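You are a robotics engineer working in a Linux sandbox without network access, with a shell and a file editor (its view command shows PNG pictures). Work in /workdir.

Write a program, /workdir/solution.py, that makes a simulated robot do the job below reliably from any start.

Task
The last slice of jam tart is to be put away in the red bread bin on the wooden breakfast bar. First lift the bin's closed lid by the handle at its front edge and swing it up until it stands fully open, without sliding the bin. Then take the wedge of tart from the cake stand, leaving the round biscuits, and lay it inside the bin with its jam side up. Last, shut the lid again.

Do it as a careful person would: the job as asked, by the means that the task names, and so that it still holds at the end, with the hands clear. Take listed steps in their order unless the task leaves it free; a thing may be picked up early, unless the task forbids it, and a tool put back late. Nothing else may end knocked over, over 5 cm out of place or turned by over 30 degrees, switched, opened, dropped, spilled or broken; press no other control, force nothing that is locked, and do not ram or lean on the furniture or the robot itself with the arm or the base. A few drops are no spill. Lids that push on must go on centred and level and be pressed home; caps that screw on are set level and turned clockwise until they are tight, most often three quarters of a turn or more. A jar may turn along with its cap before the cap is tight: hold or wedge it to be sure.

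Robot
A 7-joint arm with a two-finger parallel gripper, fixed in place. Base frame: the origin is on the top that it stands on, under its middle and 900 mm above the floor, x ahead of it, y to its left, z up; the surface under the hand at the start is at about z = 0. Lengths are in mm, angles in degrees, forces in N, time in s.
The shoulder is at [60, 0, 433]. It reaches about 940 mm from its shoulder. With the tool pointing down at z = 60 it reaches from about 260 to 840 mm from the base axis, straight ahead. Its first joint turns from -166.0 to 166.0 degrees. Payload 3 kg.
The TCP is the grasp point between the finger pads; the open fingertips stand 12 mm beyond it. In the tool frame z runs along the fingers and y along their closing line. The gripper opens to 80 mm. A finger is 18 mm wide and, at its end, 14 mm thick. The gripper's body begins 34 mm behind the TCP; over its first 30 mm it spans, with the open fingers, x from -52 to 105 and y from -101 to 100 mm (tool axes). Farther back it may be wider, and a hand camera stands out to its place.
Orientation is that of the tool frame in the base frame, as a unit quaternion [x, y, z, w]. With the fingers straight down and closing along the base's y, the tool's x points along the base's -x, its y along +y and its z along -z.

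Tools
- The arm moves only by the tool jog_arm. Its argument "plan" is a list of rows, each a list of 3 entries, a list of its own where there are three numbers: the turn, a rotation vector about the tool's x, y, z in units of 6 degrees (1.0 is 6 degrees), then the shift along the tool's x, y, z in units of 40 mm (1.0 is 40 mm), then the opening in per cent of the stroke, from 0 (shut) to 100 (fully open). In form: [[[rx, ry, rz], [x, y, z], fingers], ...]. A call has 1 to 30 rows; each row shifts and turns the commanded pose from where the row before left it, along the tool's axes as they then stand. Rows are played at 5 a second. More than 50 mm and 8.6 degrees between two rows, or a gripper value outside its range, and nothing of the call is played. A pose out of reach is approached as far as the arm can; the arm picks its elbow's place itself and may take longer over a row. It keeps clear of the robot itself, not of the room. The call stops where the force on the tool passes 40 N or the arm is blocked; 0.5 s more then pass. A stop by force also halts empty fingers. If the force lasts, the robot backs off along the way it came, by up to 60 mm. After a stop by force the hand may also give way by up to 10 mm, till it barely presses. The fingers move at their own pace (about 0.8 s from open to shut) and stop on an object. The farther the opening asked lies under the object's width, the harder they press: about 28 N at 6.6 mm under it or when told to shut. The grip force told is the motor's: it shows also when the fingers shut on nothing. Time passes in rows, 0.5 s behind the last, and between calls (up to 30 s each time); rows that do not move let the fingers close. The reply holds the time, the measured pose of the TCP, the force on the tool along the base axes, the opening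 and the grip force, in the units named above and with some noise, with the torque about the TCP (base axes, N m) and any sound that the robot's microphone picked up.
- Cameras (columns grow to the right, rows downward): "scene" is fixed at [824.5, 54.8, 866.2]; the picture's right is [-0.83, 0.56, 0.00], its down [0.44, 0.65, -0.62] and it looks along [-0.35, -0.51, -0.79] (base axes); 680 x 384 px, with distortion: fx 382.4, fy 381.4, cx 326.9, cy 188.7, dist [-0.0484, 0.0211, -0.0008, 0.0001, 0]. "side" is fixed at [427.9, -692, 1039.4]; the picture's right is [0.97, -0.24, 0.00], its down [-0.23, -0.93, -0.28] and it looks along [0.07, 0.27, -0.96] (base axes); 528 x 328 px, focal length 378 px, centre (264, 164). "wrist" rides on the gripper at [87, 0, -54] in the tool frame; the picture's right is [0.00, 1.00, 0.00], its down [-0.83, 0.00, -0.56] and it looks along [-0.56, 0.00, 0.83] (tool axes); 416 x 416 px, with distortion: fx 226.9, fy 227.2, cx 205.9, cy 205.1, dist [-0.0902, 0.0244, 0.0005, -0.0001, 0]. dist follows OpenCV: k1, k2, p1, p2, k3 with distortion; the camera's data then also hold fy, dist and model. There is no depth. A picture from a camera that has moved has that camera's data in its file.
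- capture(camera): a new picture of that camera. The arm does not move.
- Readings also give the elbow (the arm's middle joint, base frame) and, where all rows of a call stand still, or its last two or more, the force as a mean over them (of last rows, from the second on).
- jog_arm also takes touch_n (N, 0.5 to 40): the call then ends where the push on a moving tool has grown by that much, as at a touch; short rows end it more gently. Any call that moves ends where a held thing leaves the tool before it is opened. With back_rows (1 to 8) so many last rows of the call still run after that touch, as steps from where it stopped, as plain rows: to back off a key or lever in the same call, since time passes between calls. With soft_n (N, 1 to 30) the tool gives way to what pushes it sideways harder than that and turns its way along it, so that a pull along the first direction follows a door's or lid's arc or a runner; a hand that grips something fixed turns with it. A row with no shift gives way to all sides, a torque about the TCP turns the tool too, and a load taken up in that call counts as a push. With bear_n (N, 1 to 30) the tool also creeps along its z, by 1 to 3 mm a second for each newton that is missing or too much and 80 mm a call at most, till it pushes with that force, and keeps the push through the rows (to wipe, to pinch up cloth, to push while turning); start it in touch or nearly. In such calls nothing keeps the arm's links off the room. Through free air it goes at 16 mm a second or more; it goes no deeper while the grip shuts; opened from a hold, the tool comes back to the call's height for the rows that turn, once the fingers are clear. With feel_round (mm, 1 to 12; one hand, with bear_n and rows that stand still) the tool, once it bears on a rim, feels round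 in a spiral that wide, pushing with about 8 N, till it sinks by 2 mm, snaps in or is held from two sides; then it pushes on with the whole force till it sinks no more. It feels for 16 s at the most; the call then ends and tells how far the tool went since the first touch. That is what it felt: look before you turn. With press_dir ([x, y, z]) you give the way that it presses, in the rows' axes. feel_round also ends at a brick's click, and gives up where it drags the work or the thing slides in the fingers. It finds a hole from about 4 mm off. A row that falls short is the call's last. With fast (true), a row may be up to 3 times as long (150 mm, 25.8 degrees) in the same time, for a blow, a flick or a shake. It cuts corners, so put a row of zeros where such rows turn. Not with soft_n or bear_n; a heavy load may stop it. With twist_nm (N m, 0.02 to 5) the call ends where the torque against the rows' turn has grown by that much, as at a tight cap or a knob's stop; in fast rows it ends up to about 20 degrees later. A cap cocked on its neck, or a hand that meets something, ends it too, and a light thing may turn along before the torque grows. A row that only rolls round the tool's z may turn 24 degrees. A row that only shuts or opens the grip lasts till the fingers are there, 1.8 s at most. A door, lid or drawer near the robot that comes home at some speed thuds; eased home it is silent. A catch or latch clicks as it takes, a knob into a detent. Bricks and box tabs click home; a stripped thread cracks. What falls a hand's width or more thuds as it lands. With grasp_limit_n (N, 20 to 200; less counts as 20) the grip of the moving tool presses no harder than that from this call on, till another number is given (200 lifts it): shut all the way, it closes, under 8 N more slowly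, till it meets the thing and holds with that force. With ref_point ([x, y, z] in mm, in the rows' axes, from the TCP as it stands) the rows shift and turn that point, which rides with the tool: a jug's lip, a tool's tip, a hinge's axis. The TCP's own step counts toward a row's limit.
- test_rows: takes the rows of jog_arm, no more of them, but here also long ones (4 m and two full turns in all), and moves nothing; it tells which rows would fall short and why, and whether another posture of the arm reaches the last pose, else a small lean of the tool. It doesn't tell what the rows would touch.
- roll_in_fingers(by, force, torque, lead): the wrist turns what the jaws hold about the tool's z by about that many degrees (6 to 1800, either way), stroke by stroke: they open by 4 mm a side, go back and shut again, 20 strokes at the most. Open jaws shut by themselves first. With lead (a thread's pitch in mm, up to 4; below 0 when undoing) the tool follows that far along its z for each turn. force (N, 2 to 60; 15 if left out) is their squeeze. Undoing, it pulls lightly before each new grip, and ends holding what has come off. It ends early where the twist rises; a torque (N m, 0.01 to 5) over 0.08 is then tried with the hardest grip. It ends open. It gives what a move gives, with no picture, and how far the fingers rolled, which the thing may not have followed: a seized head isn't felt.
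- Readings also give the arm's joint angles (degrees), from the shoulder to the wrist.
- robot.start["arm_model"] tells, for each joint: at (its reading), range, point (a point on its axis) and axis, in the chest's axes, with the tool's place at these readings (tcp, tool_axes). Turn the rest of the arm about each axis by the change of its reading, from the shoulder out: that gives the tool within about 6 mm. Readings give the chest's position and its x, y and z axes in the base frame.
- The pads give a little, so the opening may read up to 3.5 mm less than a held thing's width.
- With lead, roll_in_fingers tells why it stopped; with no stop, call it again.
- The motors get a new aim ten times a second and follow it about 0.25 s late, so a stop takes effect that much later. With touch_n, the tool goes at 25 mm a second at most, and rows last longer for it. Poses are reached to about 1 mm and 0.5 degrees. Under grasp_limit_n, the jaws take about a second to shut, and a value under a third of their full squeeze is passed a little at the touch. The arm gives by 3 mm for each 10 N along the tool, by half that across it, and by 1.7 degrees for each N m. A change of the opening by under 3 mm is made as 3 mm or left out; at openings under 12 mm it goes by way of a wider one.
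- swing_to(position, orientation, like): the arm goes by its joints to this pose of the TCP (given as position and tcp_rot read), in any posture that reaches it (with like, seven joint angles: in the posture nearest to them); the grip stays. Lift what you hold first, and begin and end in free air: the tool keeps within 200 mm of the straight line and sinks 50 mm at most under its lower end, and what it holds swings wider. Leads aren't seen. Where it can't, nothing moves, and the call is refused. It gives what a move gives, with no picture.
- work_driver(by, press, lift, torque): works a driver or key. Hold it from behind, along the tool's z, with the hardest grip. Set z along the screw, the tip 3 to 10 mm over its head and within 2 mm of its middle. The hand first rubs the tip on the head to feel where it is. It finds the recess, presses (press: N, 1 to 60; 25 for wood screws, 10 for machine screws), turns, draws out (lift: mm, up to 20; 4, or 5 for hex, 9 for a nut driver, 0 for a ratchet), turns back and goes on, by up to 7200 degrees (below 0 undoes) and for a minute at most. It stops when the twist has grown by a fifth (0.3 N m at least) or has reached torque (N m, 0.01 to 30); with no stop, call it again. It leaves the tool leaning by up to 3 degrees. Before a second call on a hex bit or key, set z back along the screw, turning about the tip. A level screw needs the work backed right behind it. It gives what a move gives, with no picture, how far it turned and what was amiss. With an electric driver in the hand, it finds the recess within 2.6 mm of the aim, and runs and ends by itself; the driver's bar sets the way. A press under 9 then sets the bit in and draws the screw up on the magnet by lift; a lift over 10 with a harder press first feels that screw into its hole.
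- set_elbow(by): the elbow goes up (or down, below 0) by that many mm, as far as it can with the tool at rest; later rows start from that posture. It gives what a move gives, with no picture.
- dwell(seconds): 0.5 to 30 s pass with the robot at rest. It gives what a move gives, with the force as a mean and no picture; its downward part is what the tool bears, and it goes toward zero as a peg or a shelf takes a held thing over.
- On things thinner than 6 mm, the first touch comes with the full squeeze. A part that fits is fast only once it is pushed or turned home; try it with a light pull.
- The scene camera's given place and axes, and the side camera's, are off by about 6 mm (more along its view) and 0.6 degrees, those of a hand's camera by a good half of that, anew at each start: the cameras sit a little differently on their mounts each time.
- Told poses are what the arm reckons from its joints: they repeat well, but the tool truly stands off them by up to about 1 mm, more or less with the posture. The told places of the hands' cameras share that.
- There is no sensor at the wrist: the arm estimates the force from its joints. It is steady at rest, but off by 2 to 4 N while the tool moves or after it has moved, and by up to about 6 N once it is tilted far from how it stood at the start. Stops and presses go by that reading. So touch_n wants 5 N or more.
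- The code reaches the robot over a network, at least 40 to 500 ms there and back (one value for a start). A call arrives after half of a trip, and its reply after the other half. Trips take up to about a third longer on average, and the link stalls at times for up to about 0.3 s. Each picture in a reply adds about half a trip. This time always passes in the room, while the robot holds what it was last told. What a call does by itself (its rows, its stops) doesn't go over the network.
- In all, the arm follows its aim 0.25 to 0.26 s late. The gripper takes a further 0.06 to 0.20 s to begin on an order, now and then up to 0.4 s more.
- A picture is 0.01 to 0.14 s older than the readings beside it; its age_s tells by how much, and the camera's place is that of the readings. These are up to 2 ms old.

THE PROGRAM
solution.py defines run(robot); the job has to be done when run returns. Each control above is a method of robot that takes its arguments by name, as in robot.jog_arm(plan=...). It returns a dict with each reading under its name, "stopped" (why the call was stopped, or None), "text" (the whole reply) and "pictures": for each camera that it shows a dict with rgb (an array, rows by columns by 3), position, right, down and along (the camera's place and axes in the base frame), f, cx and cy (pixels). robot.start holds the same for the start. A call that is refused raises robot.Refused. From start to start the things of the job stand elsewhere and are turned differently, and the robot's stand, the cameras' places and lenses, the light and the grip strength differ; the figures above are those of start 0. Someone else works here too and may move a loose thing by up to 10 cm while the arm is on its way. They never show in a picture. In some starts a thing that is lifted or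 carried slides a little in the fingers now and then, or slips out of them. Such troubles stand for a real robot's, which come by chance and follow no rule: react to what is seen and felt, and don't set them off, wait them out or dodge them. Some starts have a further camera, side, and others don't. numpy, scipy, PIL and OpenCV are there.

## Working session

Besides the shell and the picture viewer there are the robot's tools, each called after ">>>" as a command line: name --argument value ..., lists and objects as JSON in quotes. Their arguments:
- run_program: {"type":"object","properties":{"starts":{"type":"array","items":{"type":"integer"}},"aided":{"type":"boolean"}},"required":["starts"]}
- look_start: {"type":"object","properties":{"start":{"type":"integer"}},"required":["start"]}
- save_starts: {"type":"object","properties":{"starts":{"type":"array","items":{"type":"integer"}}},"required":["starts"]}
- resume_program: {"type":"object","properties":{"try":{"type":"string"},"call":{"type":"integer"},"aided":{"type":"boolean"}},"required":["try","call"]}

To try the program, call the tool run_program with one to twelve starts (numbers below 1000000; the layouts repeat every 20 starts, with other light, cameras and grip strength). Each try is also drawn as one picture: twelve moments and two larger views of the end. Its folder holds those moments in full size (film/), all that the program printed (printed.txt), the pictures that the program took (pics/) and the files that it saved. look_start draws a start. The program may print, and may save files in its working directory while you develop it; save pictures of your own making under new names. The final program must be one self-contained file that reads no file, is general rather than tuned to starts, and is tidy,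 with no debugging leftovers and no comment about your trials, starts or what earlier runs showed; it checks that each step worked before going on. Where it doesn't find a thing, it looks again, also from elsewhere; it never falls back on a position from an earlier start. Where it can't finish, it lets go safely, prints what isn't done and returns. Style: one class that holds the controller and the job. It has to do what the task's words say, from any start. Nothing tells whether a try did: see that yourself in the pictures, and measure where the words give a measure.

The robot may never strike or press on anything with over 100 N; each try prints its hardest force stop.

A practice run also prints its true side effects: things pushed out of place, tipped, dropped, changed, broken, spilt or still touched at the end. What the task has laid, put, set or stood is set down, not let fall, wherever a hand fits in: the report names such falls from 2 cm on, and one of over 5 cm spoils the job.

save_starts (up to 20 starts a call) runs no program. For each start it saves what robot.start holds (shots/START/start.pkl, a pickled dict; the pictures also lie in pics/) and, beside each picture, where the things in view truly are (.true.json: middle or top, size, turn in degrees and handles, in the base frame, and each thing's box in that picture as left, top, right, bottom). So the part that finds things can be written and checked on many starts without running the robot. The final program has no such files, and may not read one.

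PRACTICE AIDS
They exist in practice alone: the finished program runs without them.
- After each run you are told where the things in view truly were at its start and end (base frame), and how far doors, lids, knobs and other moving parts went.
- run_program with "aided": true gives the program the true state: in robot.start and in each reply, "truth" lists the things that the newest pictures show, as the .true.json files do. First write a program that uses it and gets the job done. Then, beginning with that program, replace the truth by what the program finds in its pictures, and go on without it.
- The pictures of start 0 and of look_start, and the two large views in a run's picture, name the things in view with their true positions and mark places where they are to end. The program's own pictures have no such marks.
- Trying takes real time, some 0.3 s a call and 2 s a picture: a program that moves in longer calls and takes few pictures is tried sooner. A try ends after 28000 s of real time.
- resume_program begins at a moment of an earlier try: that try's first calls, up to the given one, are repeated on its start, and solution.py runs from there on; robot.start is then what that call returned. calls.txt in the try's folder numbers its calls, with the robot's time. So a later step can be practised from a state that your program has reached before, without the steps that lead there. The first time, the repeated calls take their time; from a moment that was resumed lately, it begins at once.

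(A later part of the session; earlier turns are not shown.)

```bash
cd /workdir && cat src/a_head.py src/b_ctl.py src/z_dev.py src/y_run.py; cat build.sh
```

```text
"""Put the slice of jam tart away in the bread bin: open the lid, lay the tart in, shut the lid.

Lengths are in mm, forces in N; angles are in degrees except for joint vectors (radians).
"""
import itertools

import cv2
import numpy as np
from scipy import ndimage
from scipy.spatial import ConvexHull
from scipy.spatial.transform import Rotation

UP = np.array([0.0, 0.0, 1.0])

# The bin. Its own frame: origin under the middle of the hinge at z = 0, x out through the front,
# y along the hinge, z up. The lid's angle is 0 when shut.
BAR_Z = 20.0
HINGE_Z = 30.0
BIN_RADIUS = 175.5
BIN_BACK = -87.0
BIN_HALF = 190.0
BIN_INNER_HALF = 179.0
LID_RADIUS = 169.2
HANDLE_RADIUS = 205.5
HANDLE_ANGLE = 12.0
HANDLE_HALF = 55.0
LETTERS_ANGLE = 33.5
LID_OPEN = 78.0

# The cake stand and the tart. The tart's own frame: origin in the middle of its length on its
# underside, x from the tip to the crust, z up.
STAND_RADIUS = 150.0
GOLD_RING = 142.5
GREEN_RING = 96.0
STAND_Z = 100.0
TART_OUTLINE = np.array([[-54.0, 0, 0], [50, 28.5, 0], [54, 0, 0], [50, -28.5, 0]])
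TART_TOP = 15.8
TART_THICK = 17.0
TART_CELL = 2.0             # the grid that it is searched for on
LYING_FLAT = (8, 8, 0.5, 0.1, 0.1, 8)       # how far a fit may move it: along and about x, y and z
LYING_ANYHOW = (8, 8, 8, 8, 8, 8)
BALANCE = 13.0              # the slice hangs level when it is pinched at this x
SQUASH = 2.0                # how far under its width the fingers shut on it
LIGHT_PINCH = 0.8           # the least force that carries it
FIRM_PINCH = 1.0            # and that turns it over
TART_STIFFNESS = 0.8        # N for each mm
# Ways to grip it: (cost, flip, lean), see tart_grip.
TART_GRIPS = [(0, 1, 0), (0.3, 1, 12), (0.3, -1, 0), (0.8, -1, -12), (1.5, -1, 12), (1.5, 1, -12),
              (8, -1, 32), (8, 1, -32)]
# Where it may be laid, in the bin's frame: (cost, heading, x).
PLACES = [*itertools.product([0], (0, 30, -30, 60, -60, 180), (45, 65, 85)),
          *itertools.product([0], (120, -120, 150, -150), (65, 85, 105))]
CARRY_Z = 56.0
# How it may pass the bin's side wall, best low and wide: (cost, x, z, share of its turn that is made by then).
PASSES = [(0, 245, CARRY_Z, 0), (0.3, 290, CARRY_Z, 0.5), (1, 285, 120, 0.6), (1.5, 285, 120, 0),
          (4, 245, 120, 0.5), (4.5, 245, 120, 0), (8, 195, 160, 0.5), (10, 145, 195, 0.5)]
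RAKE_LEANS = (0, 25, -25, -50)
# A slice that has fallen on its face is turned over in the bin's mouth, pinched near its crust.
TURN_PLACES = [(heading, 132 + abs(heading) / 4) for heading in range(-60, 61, 15)]
TURN_PINCH = 30.0
TURN_GRIPS = [(0, -52), (3, -45), (8, -40)]       # (cost, lean)
TURN_X = 193.0              # where it hangs while it is rolled

# The gripper, in the tool frame; a finger's y counts from its pad's face.
PAD_HALF = 9.0
TIP_LENGTH = 12.0
HANDLE_OPENING = 24.0
PAD_EDGES = np.array([[(8.3, 3.5, 12), (8.3, 8.3, 12)], [(8.3, 9.3, 11), (8.3, 9.3, -2.4)],
                      [(6.8, 7.9, -3.4), (-6.8, 7.9, -3.4)], [(-8.3, 6.9, -3.4), (-8.3, 3, -3.4)]])
FINGER_PARTS = [np.array(list(itertools.product((-9, 9), (-0.5, 14), (-4, 12)))),
                np.array([(x, y, z) for x in (-10, 10) for y, z in ((7, -3), (17, -3), (9, -36), (34, -36), (34, -24))])]
SHUT_FINGERS = np.array(list(itertools.product((-9, 9), (-16, 16), range(-12, 13, 4))))
PAD_CORNER = (-8.3, 0, -3.4)
PALM_EDGE = (18.0, 0, -34)
# Shifts of the hand's camera on its mount that are tried, in its own axes.
MOUNT_SHIFTS = np.array(list(itertools.product(range(-14, 15), range(-14, 15), range(-18, 19, 3))), float)
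FAINT_EDGE = 0.02

# The arm as balls: (joints that carry it, joint point that it hangs from, offset at zero angles, radius).
ARM_BALLS = [(3, 3, (0, 55, 0), 60), (4, 3, (0, -55, 0), 60), (4, 3, (-82, 0, 70), 60),
             (5, 4, (0, 0, -240), 58), (5, 4, (0, 40, -170), 52), (5, 4, (0, 80, -90), 40),
             (5, 4, (0, 80, 0), 52), (5, 4, (0, 20, 0), 52), (6, 4, (-44, 0, 0), 50),
             (6, 4, (-88, 0, -30), 47), (6, 4, (-88, 0, 0), 48), (6, 4, (-88, 0, 30), 47),
             (6, 4, (-88, 0, 55), 46), (6, 4, (-88, 0, 80), 46)]
# The hand as balls in the tool frame: x, y, z, radius.
HAND_BALLS = np.array(
    [(x, y, -42, 8) for x in (-13, 13) for y in np.linspace(-93, 93, 9)]
    + [(x, y, z, 8) for x in (-24, 24) for y in (-94, -47, 0, 47, 94) for z in (-66, -92)]
    + [(x, y, -135, 12) for x in (-26, 26) for y in (-88, 88)]
    + [(-40, 0, -57, 17), (-40, 0, -80, 17), (94, 0, -63, 22), (60, 0, -88, 10)], float)
CLEAR_X = 340.0             # the counter is bare up to here in the bin's frame, and round a fallen tart
CLUTTER_Z = 310.0           # things on it stay under this height
BAR_CLUTTER_Z = 200.0       # those on the bar, past the stand, under this one
LAMP_Z = 870.0              # lamps hang over this one
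# The robot's own stand: the plate as a box, the camera pole as a place and a radius.
ROBOT_PLATE = np.array([[-205.0, -135, 0], [155, 220, 100]])
ROBOT_POLE = (np.array([-168.0, 165]), 30.0)


# ---------------------------------------------------------------- poses

def turn(axis, degrees):
    return Rotation.from_rotvec(np.radians(degrees) * np.asarray(axis, float)).as_matrix()


def pose(position, axes=np.eye(3)):
    matrix = np.eye(4)
    matrix[:3, :3], matrix[:3, 3] = axes, position
    return matrix


def flat_pose(x, y, z, yaw):
    return pose((x, y, z), turn(UP, yaw))


def turned_about(point, axis, degrees):
    axes = turn(axis, degrees)
    return pose(point - axes @ point, axes)


def yaw_of(frame):
    return np.degrees(np.arctan2(frame[1, 0], frame[0, 0]))


def wrap(degrees):
    return (degrees + 180.0) % 360.0 - 180.0


def apply(frame, points):
    return np.asarray(points, float) @ frame[:3, :3].T + frame[:3, 3]


def local(frame, points):
    return (np.asarray(points, float) - frame[:3, 3]) @ frame[:3, :3]


def shifted(frame, by):
    return pose(frame[:3, 3] + by, frame[:3, :3])


def backed(frame, by):
    return shifted(frame, -by * frame[:3, 2])


def between(a, b, count):
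    """`count` poses in even steps from a (left out) to b."""
    spin = Rotation.from_matrix(a[:3, :3].T @ b[:3, :3]).as_rotvec()
    shares = np.arange(1, count + 1)[:, None] / count
    steps = np.tile(np.eye(4), (count, 1, 1))
    steps[:, :3, :3] = a[:3, :3] @ Rotation.from_rotvec(shares * spin).as_matrix()
    steps[:, :3, 3] = a[:3, 3] + shares * (b[:3, 3] - a[:3, 3])
    return list(steps)


def apart(a, b):
    """Distance and angle between two poses."""
    cosine = (np.trace(a[:3, :3].T @ b[:3, :3]) - 1) / 2
    return np.linalg.norm(a[:3, 3] - b[:3, 3]), np.degrees(np.arccos(np.clip(cosine, -1, 1)))


def handle_point(lid, along=0.0):
    angle = np.radians(HANDLE_ANGLE + lid)
    return np.array([HANDLE_RADIUS * np.cos(angle), along, HINGE_Z + HANDLE_RADIUS * np.sin(angle)])


def handle_grip(hold, lid):
    """The tool's pose on the handle, in the bin's frame. A hold is: the side that the camera is on,
    the tool's slope with the lid shut and open, its slant along the bar and its place on the bar."""
    side, slope_shut, slope_open, slant, along = hold
    slope = slope_shut + (slope_open - slope_shut) * lid / LID_OPEN
    level = np.array([[0, 0, -1], [side, 0, 0], [0, -side, 0]], float)
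    axes = turn((0, -1, 0), slope) @ level @ turn((0, 1, 0), slant)
    return backed(pose(handle_point(lid, along), axes), 2.0)


def tart_grip(flip, lean, pinch):
    """The tool's pose on the tart, in the tart's frame, with the pads' edges at x = `pinch`. The camera
    is at the tip's end unless `flip` is -1; a positive lean points the fingers toward the crust."""
    axes = turn((0, -1, 0), lean) @ np.diag([-flip, flip, -1.0])
    cos, sin = np.cos(np.radians(lean)), np.sin(np.radians(lean))
    height = 1.5 + TIP_LENGTH * cos + PAD_HALF * abs(sin)
    contact = 7.0 + abs(lean) / 8
    return pose((pinch - PAD_HALF / cos - (height - contact) * sin / cos, 0, height), axes)


def through(marks, counts):
    """Rows that lead through the marks, with so many even steps from each to the next."""
    legs = [np.linspace(a, b, count + 1)[1:] for a, b, count in zip(marks, marks[1:], counts)]
    return np.vstack([marks[0], *legs])


def turn_path(grip, way, away, pivot=None):
    """The tool's way, in the tart's frame, that turns the slice over. As the pads rise it pivots between them, by
    `pivot` or else till it hangs from them. Shifted by `away`, it is rolled half round, set on its tip and laid down."""
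    full = np.degrees(np.arccos(-grip[0, 2]))
    lack = 0.0 if pivot is None else max(full - pivot, 0.0)
    out = lack / 160
    marks = [(0, 0, 0, 0, 0), (50, full, 0, 0.05, 0), (90, full, 0, 1, 9), (90, full, 180, 0.7, 9),
             (68, full, 180, 0, 14), (68 + lack, full - lack, 180, out, 1 + 0.3 * max(lack - 22, 0)),
             (52, full, 180, out, -1), (22, full + 36, 180, out, 0)]
    return np.array([pose(share * away + lift * UP) @ turned_about(TART_OUTLINE[0], (0, -1, 0), slope)
                     @ turned_about(TART_THICK / 2 * UP, (way, 0, 0), roll)
                     @ turned_about(apply(grip, PAD_CORNER), (0, 1, 0), angle) @ grip
                     for slope, angle, roll, share, lift in through(marks, (4, 3, 6, 2, 1, 3, 2))])


def tart_width(x):
    return 35.5 + 0.536 * x


# ---------------------------------------------------------------- the arm's kinematics, for many postures at once

def arm_chain(model, chest):
    """The joints' points and axes and the tool's pose at zero angles, and the joints' ranges."""
    axes = np.array(model["axis"], float)
    given = dict(points=np.array(model["point"]) + chest, axes=axes / np.linalg.norm(axes, axis=1)[:, None],
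                 tool=pose(np.array(model["tcp"]) + chest, np.array(model["tool_axes"]).T))
    tool, points, axes, _ = forward(given, -np.radians([model["at"]]))
    limits = np.array(model["range"], float).T
    limits[0, 3], limits[1, 5] = 28.0, 140.0        # short of the stretched elbow and of the folded wrist
    return dict(points=points[0], axes=axes[0], tool=tool[0], limits=np.radians(limits))


def forward(chain, q):
    """Tool poses, joint points, joint axes and link motions for the postures q."""
    link = np.tile(np.eye(4), (len(q), 1, 1))
    links, points, axes = [link], [], []
    for point, axis, angle in zip(chain["points"], chain["axes"], q.T):
        points.append(link[:, :3, :3] @ point + link[:, :3, 3])
        axes.append(link[:, :3, :3] @ axis)
        twist = np.zeros((4, 4))
        twist[:3, :3] = np.cross(np.eye(3), axis)
        twist[:3, 3] = np.cross(point, axis)
        angle = angle[:, None, None]
        link = link @ (np.eye(4) + np.sin(angle) * twist + (1 - np.cos(angle)) * (twist @ twist))
        links.append(link)
    return link @ chain["tool"], np.stack(points, 1), np.stack(axes, 1), links


def inverse(chain, q, goals, rounds):
    """Damped least-norm steps from q to the goals. Returns the postures and how far they miss."""
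    lever = 300.0
    for left in range(rounds, -1, -1):
        tool, points, axes, _ = forward(chain, q)
        spin = Rotation.from_matrix(goals[:, :3, :3] @ tool[:, :3, :3].transpose(0, 2, 1)).as_rotvec()
        error = np.hstack([(goals[:, :3, 3] - tool[:, :3, 3]) / lever, spin])
        if not left:
            return q, lever * np.linalg.norm(error, axis=1)
        columns = np.concatenate([np.cross(axes, tool[:, None, :3, 3] - points) / lever, axes], axis=2)
        normal = columns.transpose(0, 2, 1) @ columns + 0.002 * np.eye(6)
        step = (columns @ np.linalg.solve(normal, error[:, :, None]))[:, :, 0]
        step /= np.maximum(1.0, np.abs(step).max(axis=1, keepdims=True) / 0.5)
        q = np.clip(q + step, *chain["limits"])


def arm_balls(chain, links):
    centres = [links[carried][:, :3, :3] @ (chain["points"][joint] + offset) + links[carried][:, :3, 3]
               for carried, joint, offset, _ in ARM_BALLS]
    return np.stack(centres, 1), np.array([ball[3] for ball in ARM_BALLS], float)


def carried(frames, points):
    """Points that ride with each of the frames."""
    return np.einsum("...ij,mj->...mi", frames[..., :3, :3], points) + frames[..., None, :3, 3]


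# ---------------------------------------------------------------- distances to the things around

def outside(*excess):
    """Signed distance to a solid, from the amounts by which a point lies beyond each of its bounds."""
    excess = np.stack(np.broadcast_arrays(*excess))
    return np.linalg.norm(np.maximum(excess, 0), axis=0) + np.minimum(excess.max(axis=0), 0)


def rod_distance(points, a, b):
    along = b - a
    share = np.clip(((points - a) * along).sum(-1) / (along * along).sum(-1), 0, 1)
    return np.linalg.norm(points - a - share[..., None] * along, axis=-1)


def bin_distance(points, hollow):
    """Distance to the bin, in its frame: as a solid, or as walls with the lid and handle up."""
    x, y, height = points[..., 0], np.abs(points[..., 1]), points[..., 2] - HINGE_Z
    rim = np.hypot(np.maximum(x, 0), np.maximum(height, 0)) - BIN_RADIUS
    solid = outside(rim, BIN_BACK - x, y - BIN_HALF)
    if not hollow:
        return solid
    roof = outside(x - 38, y - BIN_HALF, BIN_BACK - x, 160 - height, height - BIN_RADIUS)
    handle = outside(np.abs(x) - 5, y - HANDLE_HALF - 5, 160 - height, height - HANDLE_RADIUS - 5)
    walls = np.maximum(solid, np.minimum(BIN_INNER_HALF - y, x - BIN_BACK - 10))
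    return np.minimum(walls, np.minimum(roof, handle))


def stand_distance(points, stand, top):
    return outside(np.linalg.norm(points[..., :2] - stand[:2], axis=-1) - STAND_RADIUS, points[..., 2] - top)


def robot_distance(points, chain):
    """Distance to the robot's plate, pole and column."""
    low, high = ROBOT_PLATE
    shoulder = chain["points"][0]
    plate = outside(*np.moveaxis(np.maximum(low - points, points - high), -1, 0))
    pole = np.linalg.norm(points[..., :2] - ROBOT_POLE[0], axis=-1) - ROBOT_POLE[1]
    girth = np.interp(points[..., 2], (100, 240, 340, 400), (100, 70, 75, 125))
    column = rod_distance(points, shoulder * (1, 1, 0), shoulder - 60 * UP) - girth
    return np.minimum(plate, np.minimum(pole, column))


def shortfall(room, wanted):
    """A cost that is 0 with the wanted room and grows steeply as the room runs out."""
    lack = np.clip(1 - room / wanted, 0, None)
    return 10 * lack ** 2 + 1000 * (room < 0.1 * wanted)


class TartJob:
    """The robot's controller and the job."""

    def __init__(self, robot):
        self.robot = robot
        self.chain = arm_chain(robot.start["arm_model"], np.array(robot.start["chest position"]))
        self.note(robot.start)
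        self.opening = 80.0
        self.cameras = list(robot.start["pictures"])
        self.camera = np.linalg.inv(self.tool) @ view_of(robot.start["pictures"]["wrist"])["eye"]
        self.mount = np.eye(4)      # from the hand camera's given pose to its true one
        self.pad_views, self.pad_scores = [], 0.0
        self.bin, self.bin_views, self.lid = None, [], 0.0
        self.stand = None
        self.tart, self.jam_up = None, True
        self.balance, self.squash = BALANCE, SQUASH
        self.rake_bearings = itertools.cycle((0, 60, -60))

    # ------------------------------------------------------------ moving

    def note(self, reply):
        """Takes in the readings of a reply."""
        self.tool = pose(reply["position"], Rotation.from_quat(reply["tcp_rot"]).as_matrix())
        self.aim = self.tool
        self.q = np.radians(reply["joint angles"])
        self.gap, self.squeeze = reply["finger_gap"], reply["finger_force"]
        self.force = np.array(reply.get("mean force", reply["ft_force"]), float)
        self.stopped = reply.get("stopped")

    def row(self, a, b):
        move = np.linalg.inv(a) @ b
        spin = Rotation.from_matrix(move[:3, :3]).as_rotvec(degrees=True)
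        return [(spin / 6).tolist(), (move[:3, 3] / 40).tolist(), float(np.clip(self.opening / 0.8, 0, 100))]

    def glide(self, goals, step=30.0, spin=6.0, held=False, **how):
        """Moves the tool through the poses by rows of at most `step` and `spin`. False if it was stopped.
        While the hand is `held` by something, the rows go on from the last aim, not from the reading."""
        poses = [self.aim if held else self.tool]
        for goal in goals:
            distance, angle = apart(poses[-1], goal)
            poses += between(poses[-1], goal, int(np.ceil(max(distance / step, angle / spin, 1e-6))))
        if "touch_n" in how and not held:
            poses += poses[-1:] * 2     # such a call returns at once, so let the arm catch up in it
        for first in range(1, len(poses), 30):
            part = [self.aim if held else self.tool] + poses[first:first + 30]
            self.note(self.robot.jog_arm(plan=[self.row(a, b) for a, b in zip(part, part[1:])], **how))
            if self.stopped:
                return False
            self.aim = part[-1]
        distance, angle = apart(self.tool, poses[-1])
        return distance < 12 and angle < 4

    def remaining(self, goals):
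        """The goals that still lie ahead after a stop on the way through them."""
        nearest = int(np.argmin([apart(self.tool, goal)[0] for goal in goals]))
        if nearest + 1 < len(goals):
            nearest += apart(self.tool, goals[nearest + 1])[0] <= apart(goals[nearest], goals[nearest + 1])[0]
        return goals[nearest:]

    def feel(self, goals, step, touch, held=False):
        """Moves gently through the poses. A touch is tried again; False if the tool then gets no farther."""
        for attempt in range(6):
            before = self.tool
            if self.glide(goals, step=step, held=held, touch_n=touch):
                return True
            if apart(self.tool, goals[-1])[0] < 0.7:
                return True
            if attempt and apart(self.tool, before)[0] < 2.5:
                break
            goals = self.remaining(goals)
        return False

    def fingers(self, opening):
        """Opens or shuts the fingers with the arm at rest."""
        aim, self.opening = self.aim, opening
        self.note(self.robot.jog_arm(plan=[self.row(aim, aim)]))
        if not self.stopped:
            self.aim = aim

    def wait(self, seconds):
        aim = self.aim
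        self.note(self.robot.dwell(seconds=seconds))
        self.aim = aim

    def swing(self, goal):
        """Goes by the joints to a posture. False if there is no clear way or the arm didn't get there."""
        marks = self.transit(goal, hollow=self.lid > LID_OPEN - 5)
        if marks is None:
            return False
        for a, b in zip(marks, marks[1:]):
            for q in np.linspace(a, b, 1 + int(np.ceil(np.abs(b - a).max() / np.radians(50))))[1:]:
                tool = forward(self.chain, q[None])[0][0]
                try:
                    self.note(self.robot.swing_to(position=tool[:3, 3].tolist(), like=np.degrees(q).tolist(),
                                                  orientation=Rotation.from_matrix(tool[:3, :3]).as_quat().tolist()))
                except self.robot.Refused:
                    return False
                if self.stopped:
                    return False
        return True

    def in_reach(self, goals):
        """Asks the robot whether it can take the tool through these poses from where it is."""
        poses = [self.tool] + list(goals)
        reply = self.robot.test_rows(plan=[self.row(a, b) for a, b in zip(poses, poses[1:])])
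        return "every row is in reach" in reply["text"]

    def take_up(self, options, hollow=False):
        """Goes to the start of the best option that the arm can follow to its end, and returns its choice."""
        tried = []
        for choice, postures in self.rank(options, hollow):
            if any(np.abs(postures[0] - q).max() < 0.3 for q in tried):
                continue
            tried.append(postures[0])
            path = forward(self.chain, postures)[0]
            if self.swing(postures[0]) and (len(path) == 1 or self.in_reach(path[1:])):
                return choice
            if len(tried) == 6:
                break
        return None



import pickle, time, traceback
np.set_printoptions(precision=1, suppress=True, linewidth=200)
SK = flat_pose(0, 1.55, 0, -1.9)
class Dev(TartJob):
    truth = {}
    shots = []
    clock = 0
    def note(self, reply):
        super().note(reply); self.text = reply.get('text', ''); self.clock = reply.get('clock', 0)
        for t in reply.get('truth', []): self.truth[t['name']] = t
        if self.stopped: self.say('   stop:', self.stopped[:50], 'F', self.force)
        if 'sound' in self.text.lower() or 'heard' in self.text.lower(): self.say('   text:', self.text[-160:])
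    def say(self, *a):
        with open('log.txt', 'a') as f: print(f'{self.clock:.0f}', *a, file=f)
    def look(self, camera='wrist'):
        cap = self.robot.capture; keep = {}
        r = cap(camera=camera)
        for t in r.get('truth', []): self.truth[t['name']] = t
        class R:
            def capture(s, camera): return r
        robot, self.robot = self.robot, R()
        try: view = super().look(camera)
        finally: self.robot = robot
        self.shots.append(dict(what=camera, by=traceback.extract_stack()[-2].name, pic=r['pictures'][camera], tool=self.tool, gap=self.gap, squeeze=self.squeeze, camera=self.camera, mount=self.mount, bin=self.bin, tart=self.tart, jam_up=self.jam_up, lid=self.lid, stand=self.stand, clock=self.clock,
                               truth={k: v for k, v in self.truth.items() if k.startswith(('bread', 'jam', 'cake'))}))
        return view
    def tb(self):
        if 'bread bin' not in self.truth: return None
        piv = self.truth['bread bin lid']['pivot']; return flat_pose(piv[0], piv[1], 0, self.truth['bread bin']['yaw'] - 90)
    def tt(self):
        t = self.truth.get('jam tart slice'); return t and flat_pose(*t['centre'][:2], t['centre'][2] - 8.5, t['yaw']) @ (SK if t['tilt'] < 90 else flat_pose(0, -1.55, 0, 1.9))
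    def err(self, F, T):
        if T is None or F is None: return ''
        d = np.linalg.inv(T) @ F; return np.array([*d[:3, 3], yaw_of(d)])
    def see_bin(self, view):
        old = self.bin; ok = super().see_bin(view)
        self.say(f'#{len(self.shots)-1} bin', ok, 'lid', round(self.lid, 1), 'd', self.err(self.bin, old)[[0, 1, 3]], 'err', self.err(self.bin, self.tb()), self.truth.get('bread bin lid', {}).get('now', '')); return ok
    def see_tart(self, view):
        old = self.tart; ok = super().see_tart(view)
        self.say(f'#{len(self.shots)-1} tart', ok, *(('sh', round(fit_tart([view], self.jam_up, self.tart, (2, 2, .5, .1, .1, 2))[1], 2), 'up' if self.jam_up else 'DOWN', 'd', self.err(self.tart, old), 'err', self.err(self.tart, self.tt())) if ok else ())); return ok
    def see_held(self, taken, pinch=BALANCE):
        tip, sag, m = super().see_held(taken, pinch); t = self.truth.get('jam tart slice', {})
        self.say(f'#{len(self.shots)-1} held', tip, round(sag, 1), 'm', round(m, 2), f'{self.gap}/{self.squeeze}', 'tilt', t.get('tilt', ''), 'slid', self.err(self.tool @ taken, self.tt())); return tip, sag, m
    def measure_tart(self, view):
        ok = super().measure_tart(view); t = self.truth.get('jam tart slice', {})
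        self.say('measured', ok, local(self.bin, self.tart[:3, 3]), 'head', round(wrap(yaw_of(self.tart) - yaw_of(self.bin))), 'up', np.degrees(self.tart[2, :2]), 'true tilt', t.get('tilt'), 'err', self.err(self.tart, self.tt())); return ok
    def has_tart(self):
        ok = super().has_tart()
        if not ok: self.say('LOST at', self.tool[:3, 3])
        return ok
    def reach_tart(self, grip):
        ok = super().reach_tart(grip); self.say('reach', ok); return ok
    def take_up(self, options, hollow=False):
        c = super().take_up(options, hollow)
        if c is None: self.say('NO OPTION', traceback.extract_stack()[-2].name)
        elif isinstance(c, list): self.say('rake', local(self.bin, c[2][:3, 3]), local(self.bin, c[3][:3, 3]), 'lean', round(np.degrees(np.arccos(-c[2][2, 2]))))
        elif isinstance(c, tuple) and len(c) == 5: self.say('hold', c)
        elif isinstance(c, tuple): self.say('grip', -np.sign(c[0][0, 0]), round(np.degrees(np.arcsin(c[0][0, 2]))), np.round(c[1]))
        return c
    def note_lid(self, hold):
        super().note_lid(hold); self.say(' lid', round(self.lid, 1), 'F', self.force, f'{self.gap}/{self.squeeze}')
    def pinch_tart(self, width, enough):
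        self.trace = []; ok = super().pinch_tart(width, enough)
        T = self.tt(); self.say('pinch', ok, 'W', round(width, 1), 'asked', round(self.opening, 1), 'hand', '' if T is None else local(T, self.tool[:3, 3]), ' '.join(self.trace)); self.trace = None; return ok
    trace = None
    def wait(self, seconds):
        super().wait(seconds)
        if self.trace is not None: self.trace.append(f'{self.gap}/{self.squeeze}')
    def fingers(self, opening):
        super().fingers(opening)
        if self.trace is not None: self.trace.append(f'[{opening:.1f}] {self.gap}/{self.squeeze}')
    def swing(self, goal):
        ok = super().swing(goal); d = np.degrees(self.q - goal)
        if not ok or abs(d).max() > 8: self.say('swing', ok, d, self.stopped)
        return ok
    def in_reach(self, goals):
        ok = super().in_reach(goals)
        if not ok: self.say('not in reach')
        return ok

def run(robot):
    job = Dev.__new__(Dev); job.__init__(robot)
    try: job.run()
    finally:
        job.say('mount', job.mount[:3, 3], Rotation.from_matrix(job.mount[:3, :3]).as_rotvec(degrees=True))
        pickle.dump(job.shots, open('shots.pkl', 'wb'))


def run(robot):
    TartJob(robot).run()
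#!/bin/sh
cd /workdir; cat src/a_head.py src/a2_see.py src/b_ctl.py src/c_plan.py src/d_look.py src/e_job.py src/${1:-y_run}.py > solution.py; python3 -c "import ast;ast.parse(open('solution.py').read())"; wc -l solution.py
```

```bash
cd /workdir && cat src/a2_see.py
```

```text
# ---------------------------------------------------------------- pictures

def view_of(picture):
    """A picture without its distortion, with the camera's lens and given pose."""
    lens = np.array([[picture["f"], 0, picture["cx"]], [0, picture.get("fy", picture["f"]), picture["cy"]], [0, 0, 1]])
    rgb = cv2.undistort(np.asarray(picture["rgb"], np.float32), lens, np.array(picture.get("dist", [0] * 5), float))
    axes = Rotation.from_matrix(np.array([picture[name] for name in ("right", "down", "along")]).T).as_matrix()
    red, green, blue = np.moveaxis(cv2.GaussianBlur(rgb, (0, 0), 0.6), -1, 0)
    return dict(lens=lens, eye=pose(picture["position"], axes), clear=np.ones(red.shape, np.uint8),
                light=(red + green + blue) / 765,
                red=(red - 2 * green + blue) / (red + 60),
                yellow=(np.minimum(green, red) - blue) / 100,
                tint=(np.minimum(green, red) - blue) / (green + 40))


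def pixels(view, points):
    """Where points in the camera's axes show."""
    return (points @ view["lens"][:2].T) / np.maximum(points[..., 2:], 1e-3)


def rays(view, spots):
    return np.concatenate([spots, np.ones_like(spots[..., :1])], axis=-1) @ np.linalg.inv(view["lens"]).T


def sample(image, spots):
    """The image's values at the spots; 0 outside it."""
    return ndimage.map_coordinates(image, [spots[..., 1], spots[..., 0]], order=1)


def nudge(six):
    """A pose from a shift and a rotation vector in degrees."""
    return pose(six[:3], Rotation.from_rotvec(six[3:], degrees=True).as_matrix())


def along_edges(edges, spacing):
    """Points along straight edges, short of their ends, and the edges' directions there."""
    starts, ends = edges[:, 0], edges[:, 1]
    lengths = np.linalg.norm(ends - starts, axis=1)
    counts = np.ceil(lengths / spacing).astype(int)
    which = np.repeat(np.arange(len(starts)), counts)
    shares = (np.concatenate([np.arange(count) for count in counts]) + 0.5) / counts[which]
    return starts[which] + shares[:, None] * (ends - starts)[which], ((ends - starts) / lengths[:, None])[which]


def across(view, seen, points, directions):
    """Where edge points of a thing at the pose `seen` show, and the unit steps to the edges' left."""
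    spots = pixels(view, apply(seen, points))
    ahead = pixels(view, apply(seen, points + 0.1 * directions)) - spots
    return spots, ahead[:, ::-1] * (1, -1) / (np.linalg.norm(ahead, axis=1, keepdims=True) + 1e-12)


def find_edges(image, spots, normals, reach):
    """Looks along each normal for the image's steepest rise. Returns how far off and how steep it is."""
    steps = np.arange(-reach - 1, reach + 1.01, 0.5)
    lines = spots[:, None] + steps[:, None] * normals[:, None]
    aside = normals[:, None, ::-1] * (1, -1)
    profile = np.mean([sample(image, lines + shift * aside) for shift in (-1, 0, 1)], axis=0)
    rise = (profile[:, 4:] - profile[:, :-4]) / 2
    peaks = rise[:, 1:-1] * (rise[:, 1:-1] >= np.maximum(rise[:, :-2], rise[:, 2:]))
    best = np.argmax(peaks * (1 - 0.4 * (steps[3:-3] / reach) ** 2), axis=1)
    before, peak, after = np.take_along_axis(rise, best[:, None] + (0, 1, 2), axis=1).T
    refined = np.clip(0.25 * (after - before) / np.maximum(2 * peak - before - after, 1e-6), -0.25, 0.25)
    return steps[3:-3][best] + refined, peaks[np.arange(len(best)), best]


def fit_edges(views, channel, edges, seen, spread, reaches):
    """Fits a thing's edges to the views. `seen(values, view)` is its pose in the camera's axes, and
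    `edges(view, pose)` gives its edge points and directions, with the channel higher on their left.
    The values start from 0 and are expected within `spread`.
    Returns the values and the share of the edge points that were found where they then lie."""
    values, share = np.zeros(len(spread)), 0.0
    for reach in reaches:
        found = []
        for view in views:
            points, directions = edges(view, seen(values, view))
            spots, normals = across(view, seen(values, view), points, directions)
            off, steep = find_edges(view[channel], spots, normals, reach)
            found.append((view, points, normals, spots + off[:, None] * normals, steep))

        def misses(trial):
            return np.concatenate([((pixels(view, apply(seen(trial, view), points)) - spots) * normals).sum(-1)
                                   for view, points, normals, spots, _ in found])

        steep = np.concatenate([entry[-1] for entry in found])
        if len(steep) < 20:
            return values, 0.0
        trust = np.clip(steep / FAINT_EDGE - 0.5, 0, 1)
        slopes = np.stack([misses(values + step) - misses(values) for step in 0.01 * np.diag(spread)], 1) / 0.01
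        for width in np.geomspace(reach, max(reach / 5, 0.6), 5):
            miss = misses(values)
            weighted = slopes.T * trust / (1 + (miss / width) ** 2) ** 2
            values = values - spread * np.linalg.solve(weighted @ slopes + np.eye(len(spread)),
                                                       weighted @ miss + values / spread)
        share = np.mean((np.abs(misses(values)) < 0.6 * reach) & (steep > FAINT_EDGE))
    return values, share


# ---------------------------------------------------------------- models made of convex solids

def solid(points, shade):
    """A convex solid that shows with `shade` (1 or 0) in the channel that its thing is fitted in."""
    points = np.asarray(points, float)
    hull = ConvexHull(points)
    own, other = np.repeat(hull.equations, 3, axis=0), hull.equations[hull.neighbors.ravel()]
    ends = hull.simplices[:, [[1, 2], [0, 2], [0, 1]]].reshape(-1, 2)
    return dict(planes=np.unique(hull.equations.round(6), axis=0), edges=points[ends], own=own, other=other,
                shade=shade)


def prism(profile, axis, low, high, shade):
    return solid([np.insert(np.array(point, float), axis, level) for point in profile for level in (low, high)], shade)


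def cast(model, eye, ways):
    """How many times its way each ray goes till it meets the model, and the shade there (0 if it misses)."""
    nearest, shade = np.full(len(ways), np.inf), np.zeros(len(ways))
    for part in model:
        rate = ways @ part["planes"][:, :3].T
        reach = -(part["planes"] @ np.append(eye, 1)) / np.where(rate == 0, 1e-9, rate)
        enter, leave = np.where(rate < 0, reach, 0).max(axis=1), np.where(rate < 0, np.inf, reach).min(axis=1)
        hit = (enter < leave) & (enter < nearest)
        nearest[hit], shade[hit] = enter[hit], part["shade"]
    return nearest, shade


def shades(model, view, seen, spots):
    return cast(model, local(seen, (0, 0, 0)), rays(view, spots) @ seen[:3, :3])[1]


def outline(model, spacing, view, seen):
    """Points on the model's edges where its shade changes in the view, with the higher shade to their left."""
    eye = local(seen, (0, 0, 0))
    edges = np.vstack([part["edges"][(part["own"] @ np.append(eye, 1) > 0) & (part["other"] @ np.append(eye, 1) <= 0)]
                       for part in model])
    points, directions = along_edges(edges, spacing)
    spots, normals = across(view, seen, points, directions)
    keep = (sample(view["clear"], spots) > 0) & (cast(model, eye, points - eye)[0] > 0.99)
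    points, directions, spots, normals = points[keep], directions[keep], spots[keep], normals[keep]
    near, far = [shades(model, view, seen, spots + gap * normals) - shades(model, view, seen, spots - gap * normals)
                 for gap in (0.1, 1.5)]
    keep = (near != 0) & (near == far)
    return points[keep], (directions * near[:, None])[keep]


def fit_model(views, channel, models, spacing, guess, spread, reaches):
    """The pose near the guess at which the model for each view fits best, and the share of its edges found."""
    model_in = {id(view): model for view, model in zip(views, models)}
    values, share = fit_edges(views, channel, lambda view, seen: outline(model_in[id(view)], spacing, view, seen),
                              lambda values, view: np.linalg.inv(view["eye"]) @ guess @ nudge(values),
                              np.array(spread, float), reaches)
    return guess @ nudge(values), share


def ground_plan(view, channel, centre, half, cell):
    """A channel redrawn from above on the level of `centre`: the map (NaN where unseen) and its cells' places."""
    steps = np.arange(-half, half + cell / 2, cell)
    places = centre + np.stack([*np.meshgrid(steps, steps), np.zeros((len(steps), len(steps)))], axis=-1)
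    spots = pixels(view, local(view["eye"], places))
    return np.where(sample(view["clear"], spots) > 0, sample(view[channel], spots), np.nan), places


def on_level(view, spot, z):
    """The place at height z that shows at a spot."""
    way = view["eye"][:3, :3] @ rays(view, np.asarray(spot, float))
    return view["eye"][:3, 3] + way * (z - view["eye"][2, 3]) / min(way[2], -1e-3)


# ---------------------------------------------------------------- the hand in its own camera

def pad_edges(gap):
    """Points and directions on the borders of both dark pads, in the tool frame."""
    edges = PAD_EDGES + (0, gap / 2, 0)
    return along_edges(np.vstack([edges, edges[:, ::-1] * (1, -1, 1)]), 1.2)


def mask_hand(view, seen, gap):
    """Marks what the hand, at the pose `seen` in the camera's axes, hides in the view."""
    for part, side in itertools.product(FINGER_PARTS, (1, -1)):
        corners = pixels(view, apply(seen, (part + (0, gap / 2, 0)) * (1, side, 1)))
        cv2.fillConvexPoly(view["clear"], cv2.convexHull(corners.round().astype(np.int32)), 0)
    view["clear"][int(pixels(view, apply(seen, PALM_EDGE))[1]):] = 0
    view["clear"] = cv2.erode(view["clear"], np.ones((5, 5)), borderValue=0)


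# ---------------------------------------------------------------- finding the bin

def arc(radius, first, last, count):
    angles = np.radians(np.linspace(first, last, count))
    return list(zip(radius * np.cos(angles), HINGE_Z + radius * np.sin(angles)))


def bin_model(lid):
    """The bin's red sheets and black side walls. The shiny handle only hides what is behind it."""
    back, top = BIN_BACK + 0.6, HINGE_Z + BIN_RADIUS
    wall = arc(BIN_RADIUS, 0, 90, 13) + [(BIN_BACK, top), (BIN_BACK, BAR_Z), (BIN_RADIUS, BAR_Z)]
    sheets = [itertools.product((back, LID_RADIUS - 2), (BAR_Z + 1, HINGE_Z)),
              itertools.product((back, back + 4), (HINGE_Z, top - 2.3)),
              itertools.product((back, 0), (top - 5, top - 2.3)),
              arc(LID_RADIUS, lid - 1.5, 90, 3 + int((90 - lid) / 7)) + arc(LID_RADIUS - 3, lid - 1.5, 90, 2)]
    middle = HANDLE_ANGLE + lid
    handle = arc(LID_RADIUS, middle - 2.5, middle + 2.5, 2) + arc(HANDLE_RADIUS + 7, middle - 2, middle + 2, 2)
    return ([prism(wall, 1, side * BIN_INNER_HALF, side * BIN_HALF, 0) for side in (1, -1)]
            + [prism(sheet, 1, -BIN_INNER_HALF, BIN_INNER_HALF, 1) for sheet in sheets]
            + [prism(handle, 1, -HANDLE_HALF - 3, HANDLE_HALF + 3, np.nan)])


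def upright(frame, z):
    return flat_pose(frame[0, 3], frame[1, 3], z, yaw_of(frame))


def red_patches(view):
    """The red patches of about the bin's size within the arm's reach, each as a mask and a place."""
    for darkest in (0.22, 0.1):
        red = ((view["red"] > 0.25) & (view["light"] > darkest)).astype(np.uint8)
        _, labels, stats, middles = cv2.connectedComponentsWithStats(
            cv2.morphologyEx(red, cv2.MORPH_CLOSE, np.ones((5, 5))))
        for label in 1 + np.argsort(-stats[1:, cv2.CC_STAT_AREA])[:3]:
            middle = on_level(view, middles[label], 140.0)
            size = np.sqrt(stats[label, cv2.CC_STAT_AREA]) * local(view["eye"], middle)[2] / view["lens"][0, 0]
            if 150 < size < 500 and np.hypot(*middle[:2]) < 1200:
                yield (labels == label).astype(np.float32), middle


def spot_bin(view, lid):
    """Looks anywhere in a view for the bin, with its front to the robot. Returns (share of edges found, pose)."""
    model, best = bin_model(lid), (0.0, None)
    for mask, middle in red_patches(view):
        patch = dict(view, red=cv2.GaussianBlur(mask, (0, 0), 1.5))
        for yaw in np.degrees(np.arctan2(-middle[1], -middle[0])) + np.arange(-60, 61, 20):
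            guess = flat_pose(*middle[:2], 0, yaw) @ pose((-60, 0, 0))
            guess, _ = fit_model([patch], "red", [model], 20, guess, (80, 80, 0.1, 0.01, 0.01, 20), (40, 30, 20, 10))
            guess, share = fit_model([view], "red", [model], 12, guess, (20, 20, 4, 0.3, 0.3, 5), (6, 4, 2))
            if share > best[0] and local(guess, (0, 0, 0))[0] > BIN_RADIUS:
                best = (share, upright(guess, 0))
        if best[0] > 0.9:
            break
    return best


def lid_angle(view, frame, expected):
    """The lid's angle, from where its handle and lettering break the red; None if they don't show."""
    angles = np.arange(-3, LID_OPEN + 3.1, 0.5)

    def dip(radius, angle, clear_of, along):
        turns = np.radians(angles[:, None] + angle + clear_of * np.array([-1, -0.4, -0.2, 0, 0.2, 0.4, 1]))[..., None]
        points = np.broadcast_arrays(radius * np.cos(turns), along, HINGE_Z + radius * np.sin(turns))
        spots = pixels(view, local(view["eye"], apply(frame, np.stack(points, axis=-1))))
        red, clear = sample(view["red"], spots), sample(view["clear"], spots).min(axis=1)
        return np.clip(((np.minimum(red[:, 0], red[:, -1]) - red[:, 1:-1].mean(axis=1)) * clear).mean(axis=1), 0, None)

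    def mark(radius, angle, clear_of, half):
        beside = np.outer((1, -1), np.linspace(half + 20, half + 45, 10)).ravel()
        return dip(radius, angle, clear_of, np.linspace(-half, half, 40)) - dip(radius, angle, clear_of, beside)

    score = (mark(HANDLE_RADIUS, HANDLE_ANGLE, 3.0, 42)
             + mark(LID_RADIUS, LETTERS_ANGLE, 6.0, 29) * (angles + LETTERS_ANGLE < 85))
    score[np.abs(angles - expected) < 5] *= 1.5
    return float(np.clip(angles[score.argmax()], 0, LID_OPEN)) if score.max() > 0.12 else None


# ---------------------------------------------------------------- finding the stand and the tart

def spot_stand(view, centre, half):
    """Looks around `centre` for the white plate with a green and a gold ring.
    Returns (share of the rings found, its middle)."""
    cell = 3.0
    colour, places = ground_plan(view, "tint", np.array([*centre[:2], STAND_Z]), half + STAND_RADIUS, cell)
    margin, score = int(STAND_RADIUS / cell), 0.0
    size = len(colour) - 2 * margin
    for angle in np.radians(np.arange(0, 360, 10)):
        offsets = np.outer([GREEN_RING - 9, GREEN_RING, GREEN_RING + 9, GOLD_RING - 12, GOLD_RING],
                           (np.sin(angle), np.cos(angle)))
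        inner, green, outer, brim, gold = [colour[row:row + size, column:column + size]
                                           for row, column in margin + np.round(offsets / cell).astype(int)]
        rings = np.minimum((green - np.maximum(inner, outer)) / 0.05, (gold - np.maximum(brim, outer)) / 0.1)
        score = score + np.clip(np.nan_to_num(rings), 0, 1) / 36
    row, column = np.unravel_index(score.argmax(), score.shape)
    return score[row, column], places[margin + row, margin + column]


def tart_models():
    """The slice by whether its jam is up: its base, jam, lattice and crust, or else its base and crust."""
    def base(levels):
        return np.array([(x, y, z) for inset, z in (*levels, (0, 13.6), (1.5, 15.3))
                         for x, y in ((inset - 52.4, 3.2 - inset / 2), (44.3 - inset, 28.9 - inset), (54.2 - inset, 3.9),
                                      (44.3 - inset, inset - 28.9), (inset - 52.4, inset / 2 - 3.2))])

    def rod(a, b, profile):
        side = np.cross(np.append(np.subtract(b, a), 0), UP)
        return np.array([np.append(end, z) + sign * width / 2 * side / np.linalg.norm(side)
                         for end in (a, b) for width, z in profile for sign in (1, -1)])

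    def crust(top):
        profile = ((8, 10), (14.6, 15.7), top)
        return [rod((44.9, -23.7), (49.3, 4.6), profile), rod((49.3, 3), (41.5, 25.4), profile)]

    strip = ((6.7, TART_TOP), (7.1, 17.5), (4.5, 19.8))
    lattice = [rod((-34.3, 5), (39.1, 19.5), strip), rod((-4.3, -9.3), (11.4, 13.1), strip)]
    jam = prism([(-52.8, 0.4), (37, 21.3), (38.5, -22.3)], 2, 15.3, TART_TOP, 0)
    return {True: [jam] + [solid(part, 1) for part in (base([(0, 0)]), *lattice, *crust((7.3, 21.6)))],
            False: [solid(part * (1, -1, -1) + TART_THICK * UP, 1)
                    for part in (base([(1.3, 0), (0, 1.6)]), *crust((13, TART_THICK)))]}


TART_MODELS = tart_models()


def tart_plan():
    """A grid on the tart's top, and which of its points lie on pastry, on jam and just outside the slice."""
    steps = np.arange(-68, 68.1, TART_CELL)
    grid = np.stack([*np.meshgrid(steps, steps), np.full((len(steps), len(steps)), TART_TOP)], axis=-1)
    reach, shade = [image.reshape(grid.shape[:2])
                    for image in cast(TART_MODELS[True], 1e4 * UP, grid.reshape(-1, 3) - 1e4 * UP)]
    body = np.isfinite(reach)
    return grid, [shade == 1, body & (shade == 0), ndimage.binary_dilation(body, iterations=4) & ~body]


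TART_GRID, TART_PARTS = tart_plan()


def tart_guesses(view, z):
    """The likeliest ways for a tart to lie at about height z in the view, each as (jam up, pose)."""
    colour, places = ground_plan(view, "yellow", on_level(view, view["lens"][:2, 2], z + TART_TOP), 300, TART_CELL)
    if not np.isfinite(colour).any():
        return []
    colour = np.nan_to_num(colour, nan=np.nanmedian(colour)).astype(np.float32)
    yaws, guesses = np.arange(0, 360, 7.5), []
    for jam_up, weights in ((True, (1, -0.7, -0.3)), (False, (0.6, 0.4, -1))):
        pattern = sum(weight * part / part.sum() for weight, part in zip(weights, TART_PARTS)).astype(np.float32)
        scores = np.stack([cv2.filter2D(colour, -1, ndimage.rotate(pattern, -yaw, reshape=False, order=1))
                           for yaw in yaws])
        peaks = np.argwhere(scores == ndimage.maximum_filter(scores, (5, 9, 9), mode=("wrap", "nearest", "nearest")))
        peaks = peaks[np.argsort(-scores[tuple(peaks.T)])[:3]]
        guesses += [(jam_up, flat_pose(*places[row, column, :2], z, yaws[k])) for k, row, column in peaks]
    return guesses


def fit_tart(views, jam_up, guess, spread):
    """The tart's pose near a guess, and the share of its edges that were found."""
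    closeness = max(1.0, 0.7 * views[0]["lens"][0, 0] / apart(views[0]["eye"], guess)[0])
    return fit_model(views, "yellow", [TART_MODELS[jam_up]] * len(views), 2.5, guess, spread,
                     closeness * np.array([8, 5, 3, 2]))


def has_tart_colours(view, jam_up, frame):
    """Whether the view shows a tart's colours at that pose: jam within pastry, or plain pastry that stands out."""
    spots = pixels(view, local(view["eye"], apply(frame, TART_GRID)))
    colour, clear = sample(view["yellow"], spots), sample(view["clear"], spots) > 0
    eye = local(frame, view["eye"][:3, 3])
    if min(clear[part].mean() for part in TART_PARTS) < 0.5 or np.linalg.norm(eye) > 520:
        return False
    pastry, jam = [np.median(colour[part & clear]) for part in TART_PARTS[:2]]
    if jam_up:
        return pastry > 0.1 and jam < min(0.7 * pastry, pastry - 0.08)
    beside = np.isinf(cast(TART_MODELS[jam_up], eye, TART_GRID.reshape(-1, 3) - eye)[0]).reshape(clear.shape)
    around = colour[TART_PARTS[2] & clear & beside] < 0.8 * pastry
    return pastry > 0.15 and jam > 0.8 * pastry and around.sum() > 0.9 * len(around)


def tart_matches(view, jam_up, frames):
    """How well the view agrees (up to 1) with a tart at each of these poses, which lie close together."""
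    spots = 5.0 * np.argwhere(view["clear"][::5, ::5])[:, ::-1]
    ways = rays(view, spots) @ view["eye"][:3, :3].T
    reach, shade = np.stack([cast(TART_MODELS[jam_up], local(frame, view["eye"][:3, 3]), ways @ frame[:3, :3])
                             for frame in frames], axis=1)
    near = np.isfinite(reach).any(axis=0)
    rows = np.vstack([np.clip(sample(view["tint"] - view["red"] / 2, spots[near]), 0, 0.25), shade[:, near]])
    rows -= rows.mean(axis=1, keepdims=True)
    rows /= np.linalg.norm(rows, axis=1, keepdims=True) + 1e-9
    return rows[1:] @ rows[0]
```

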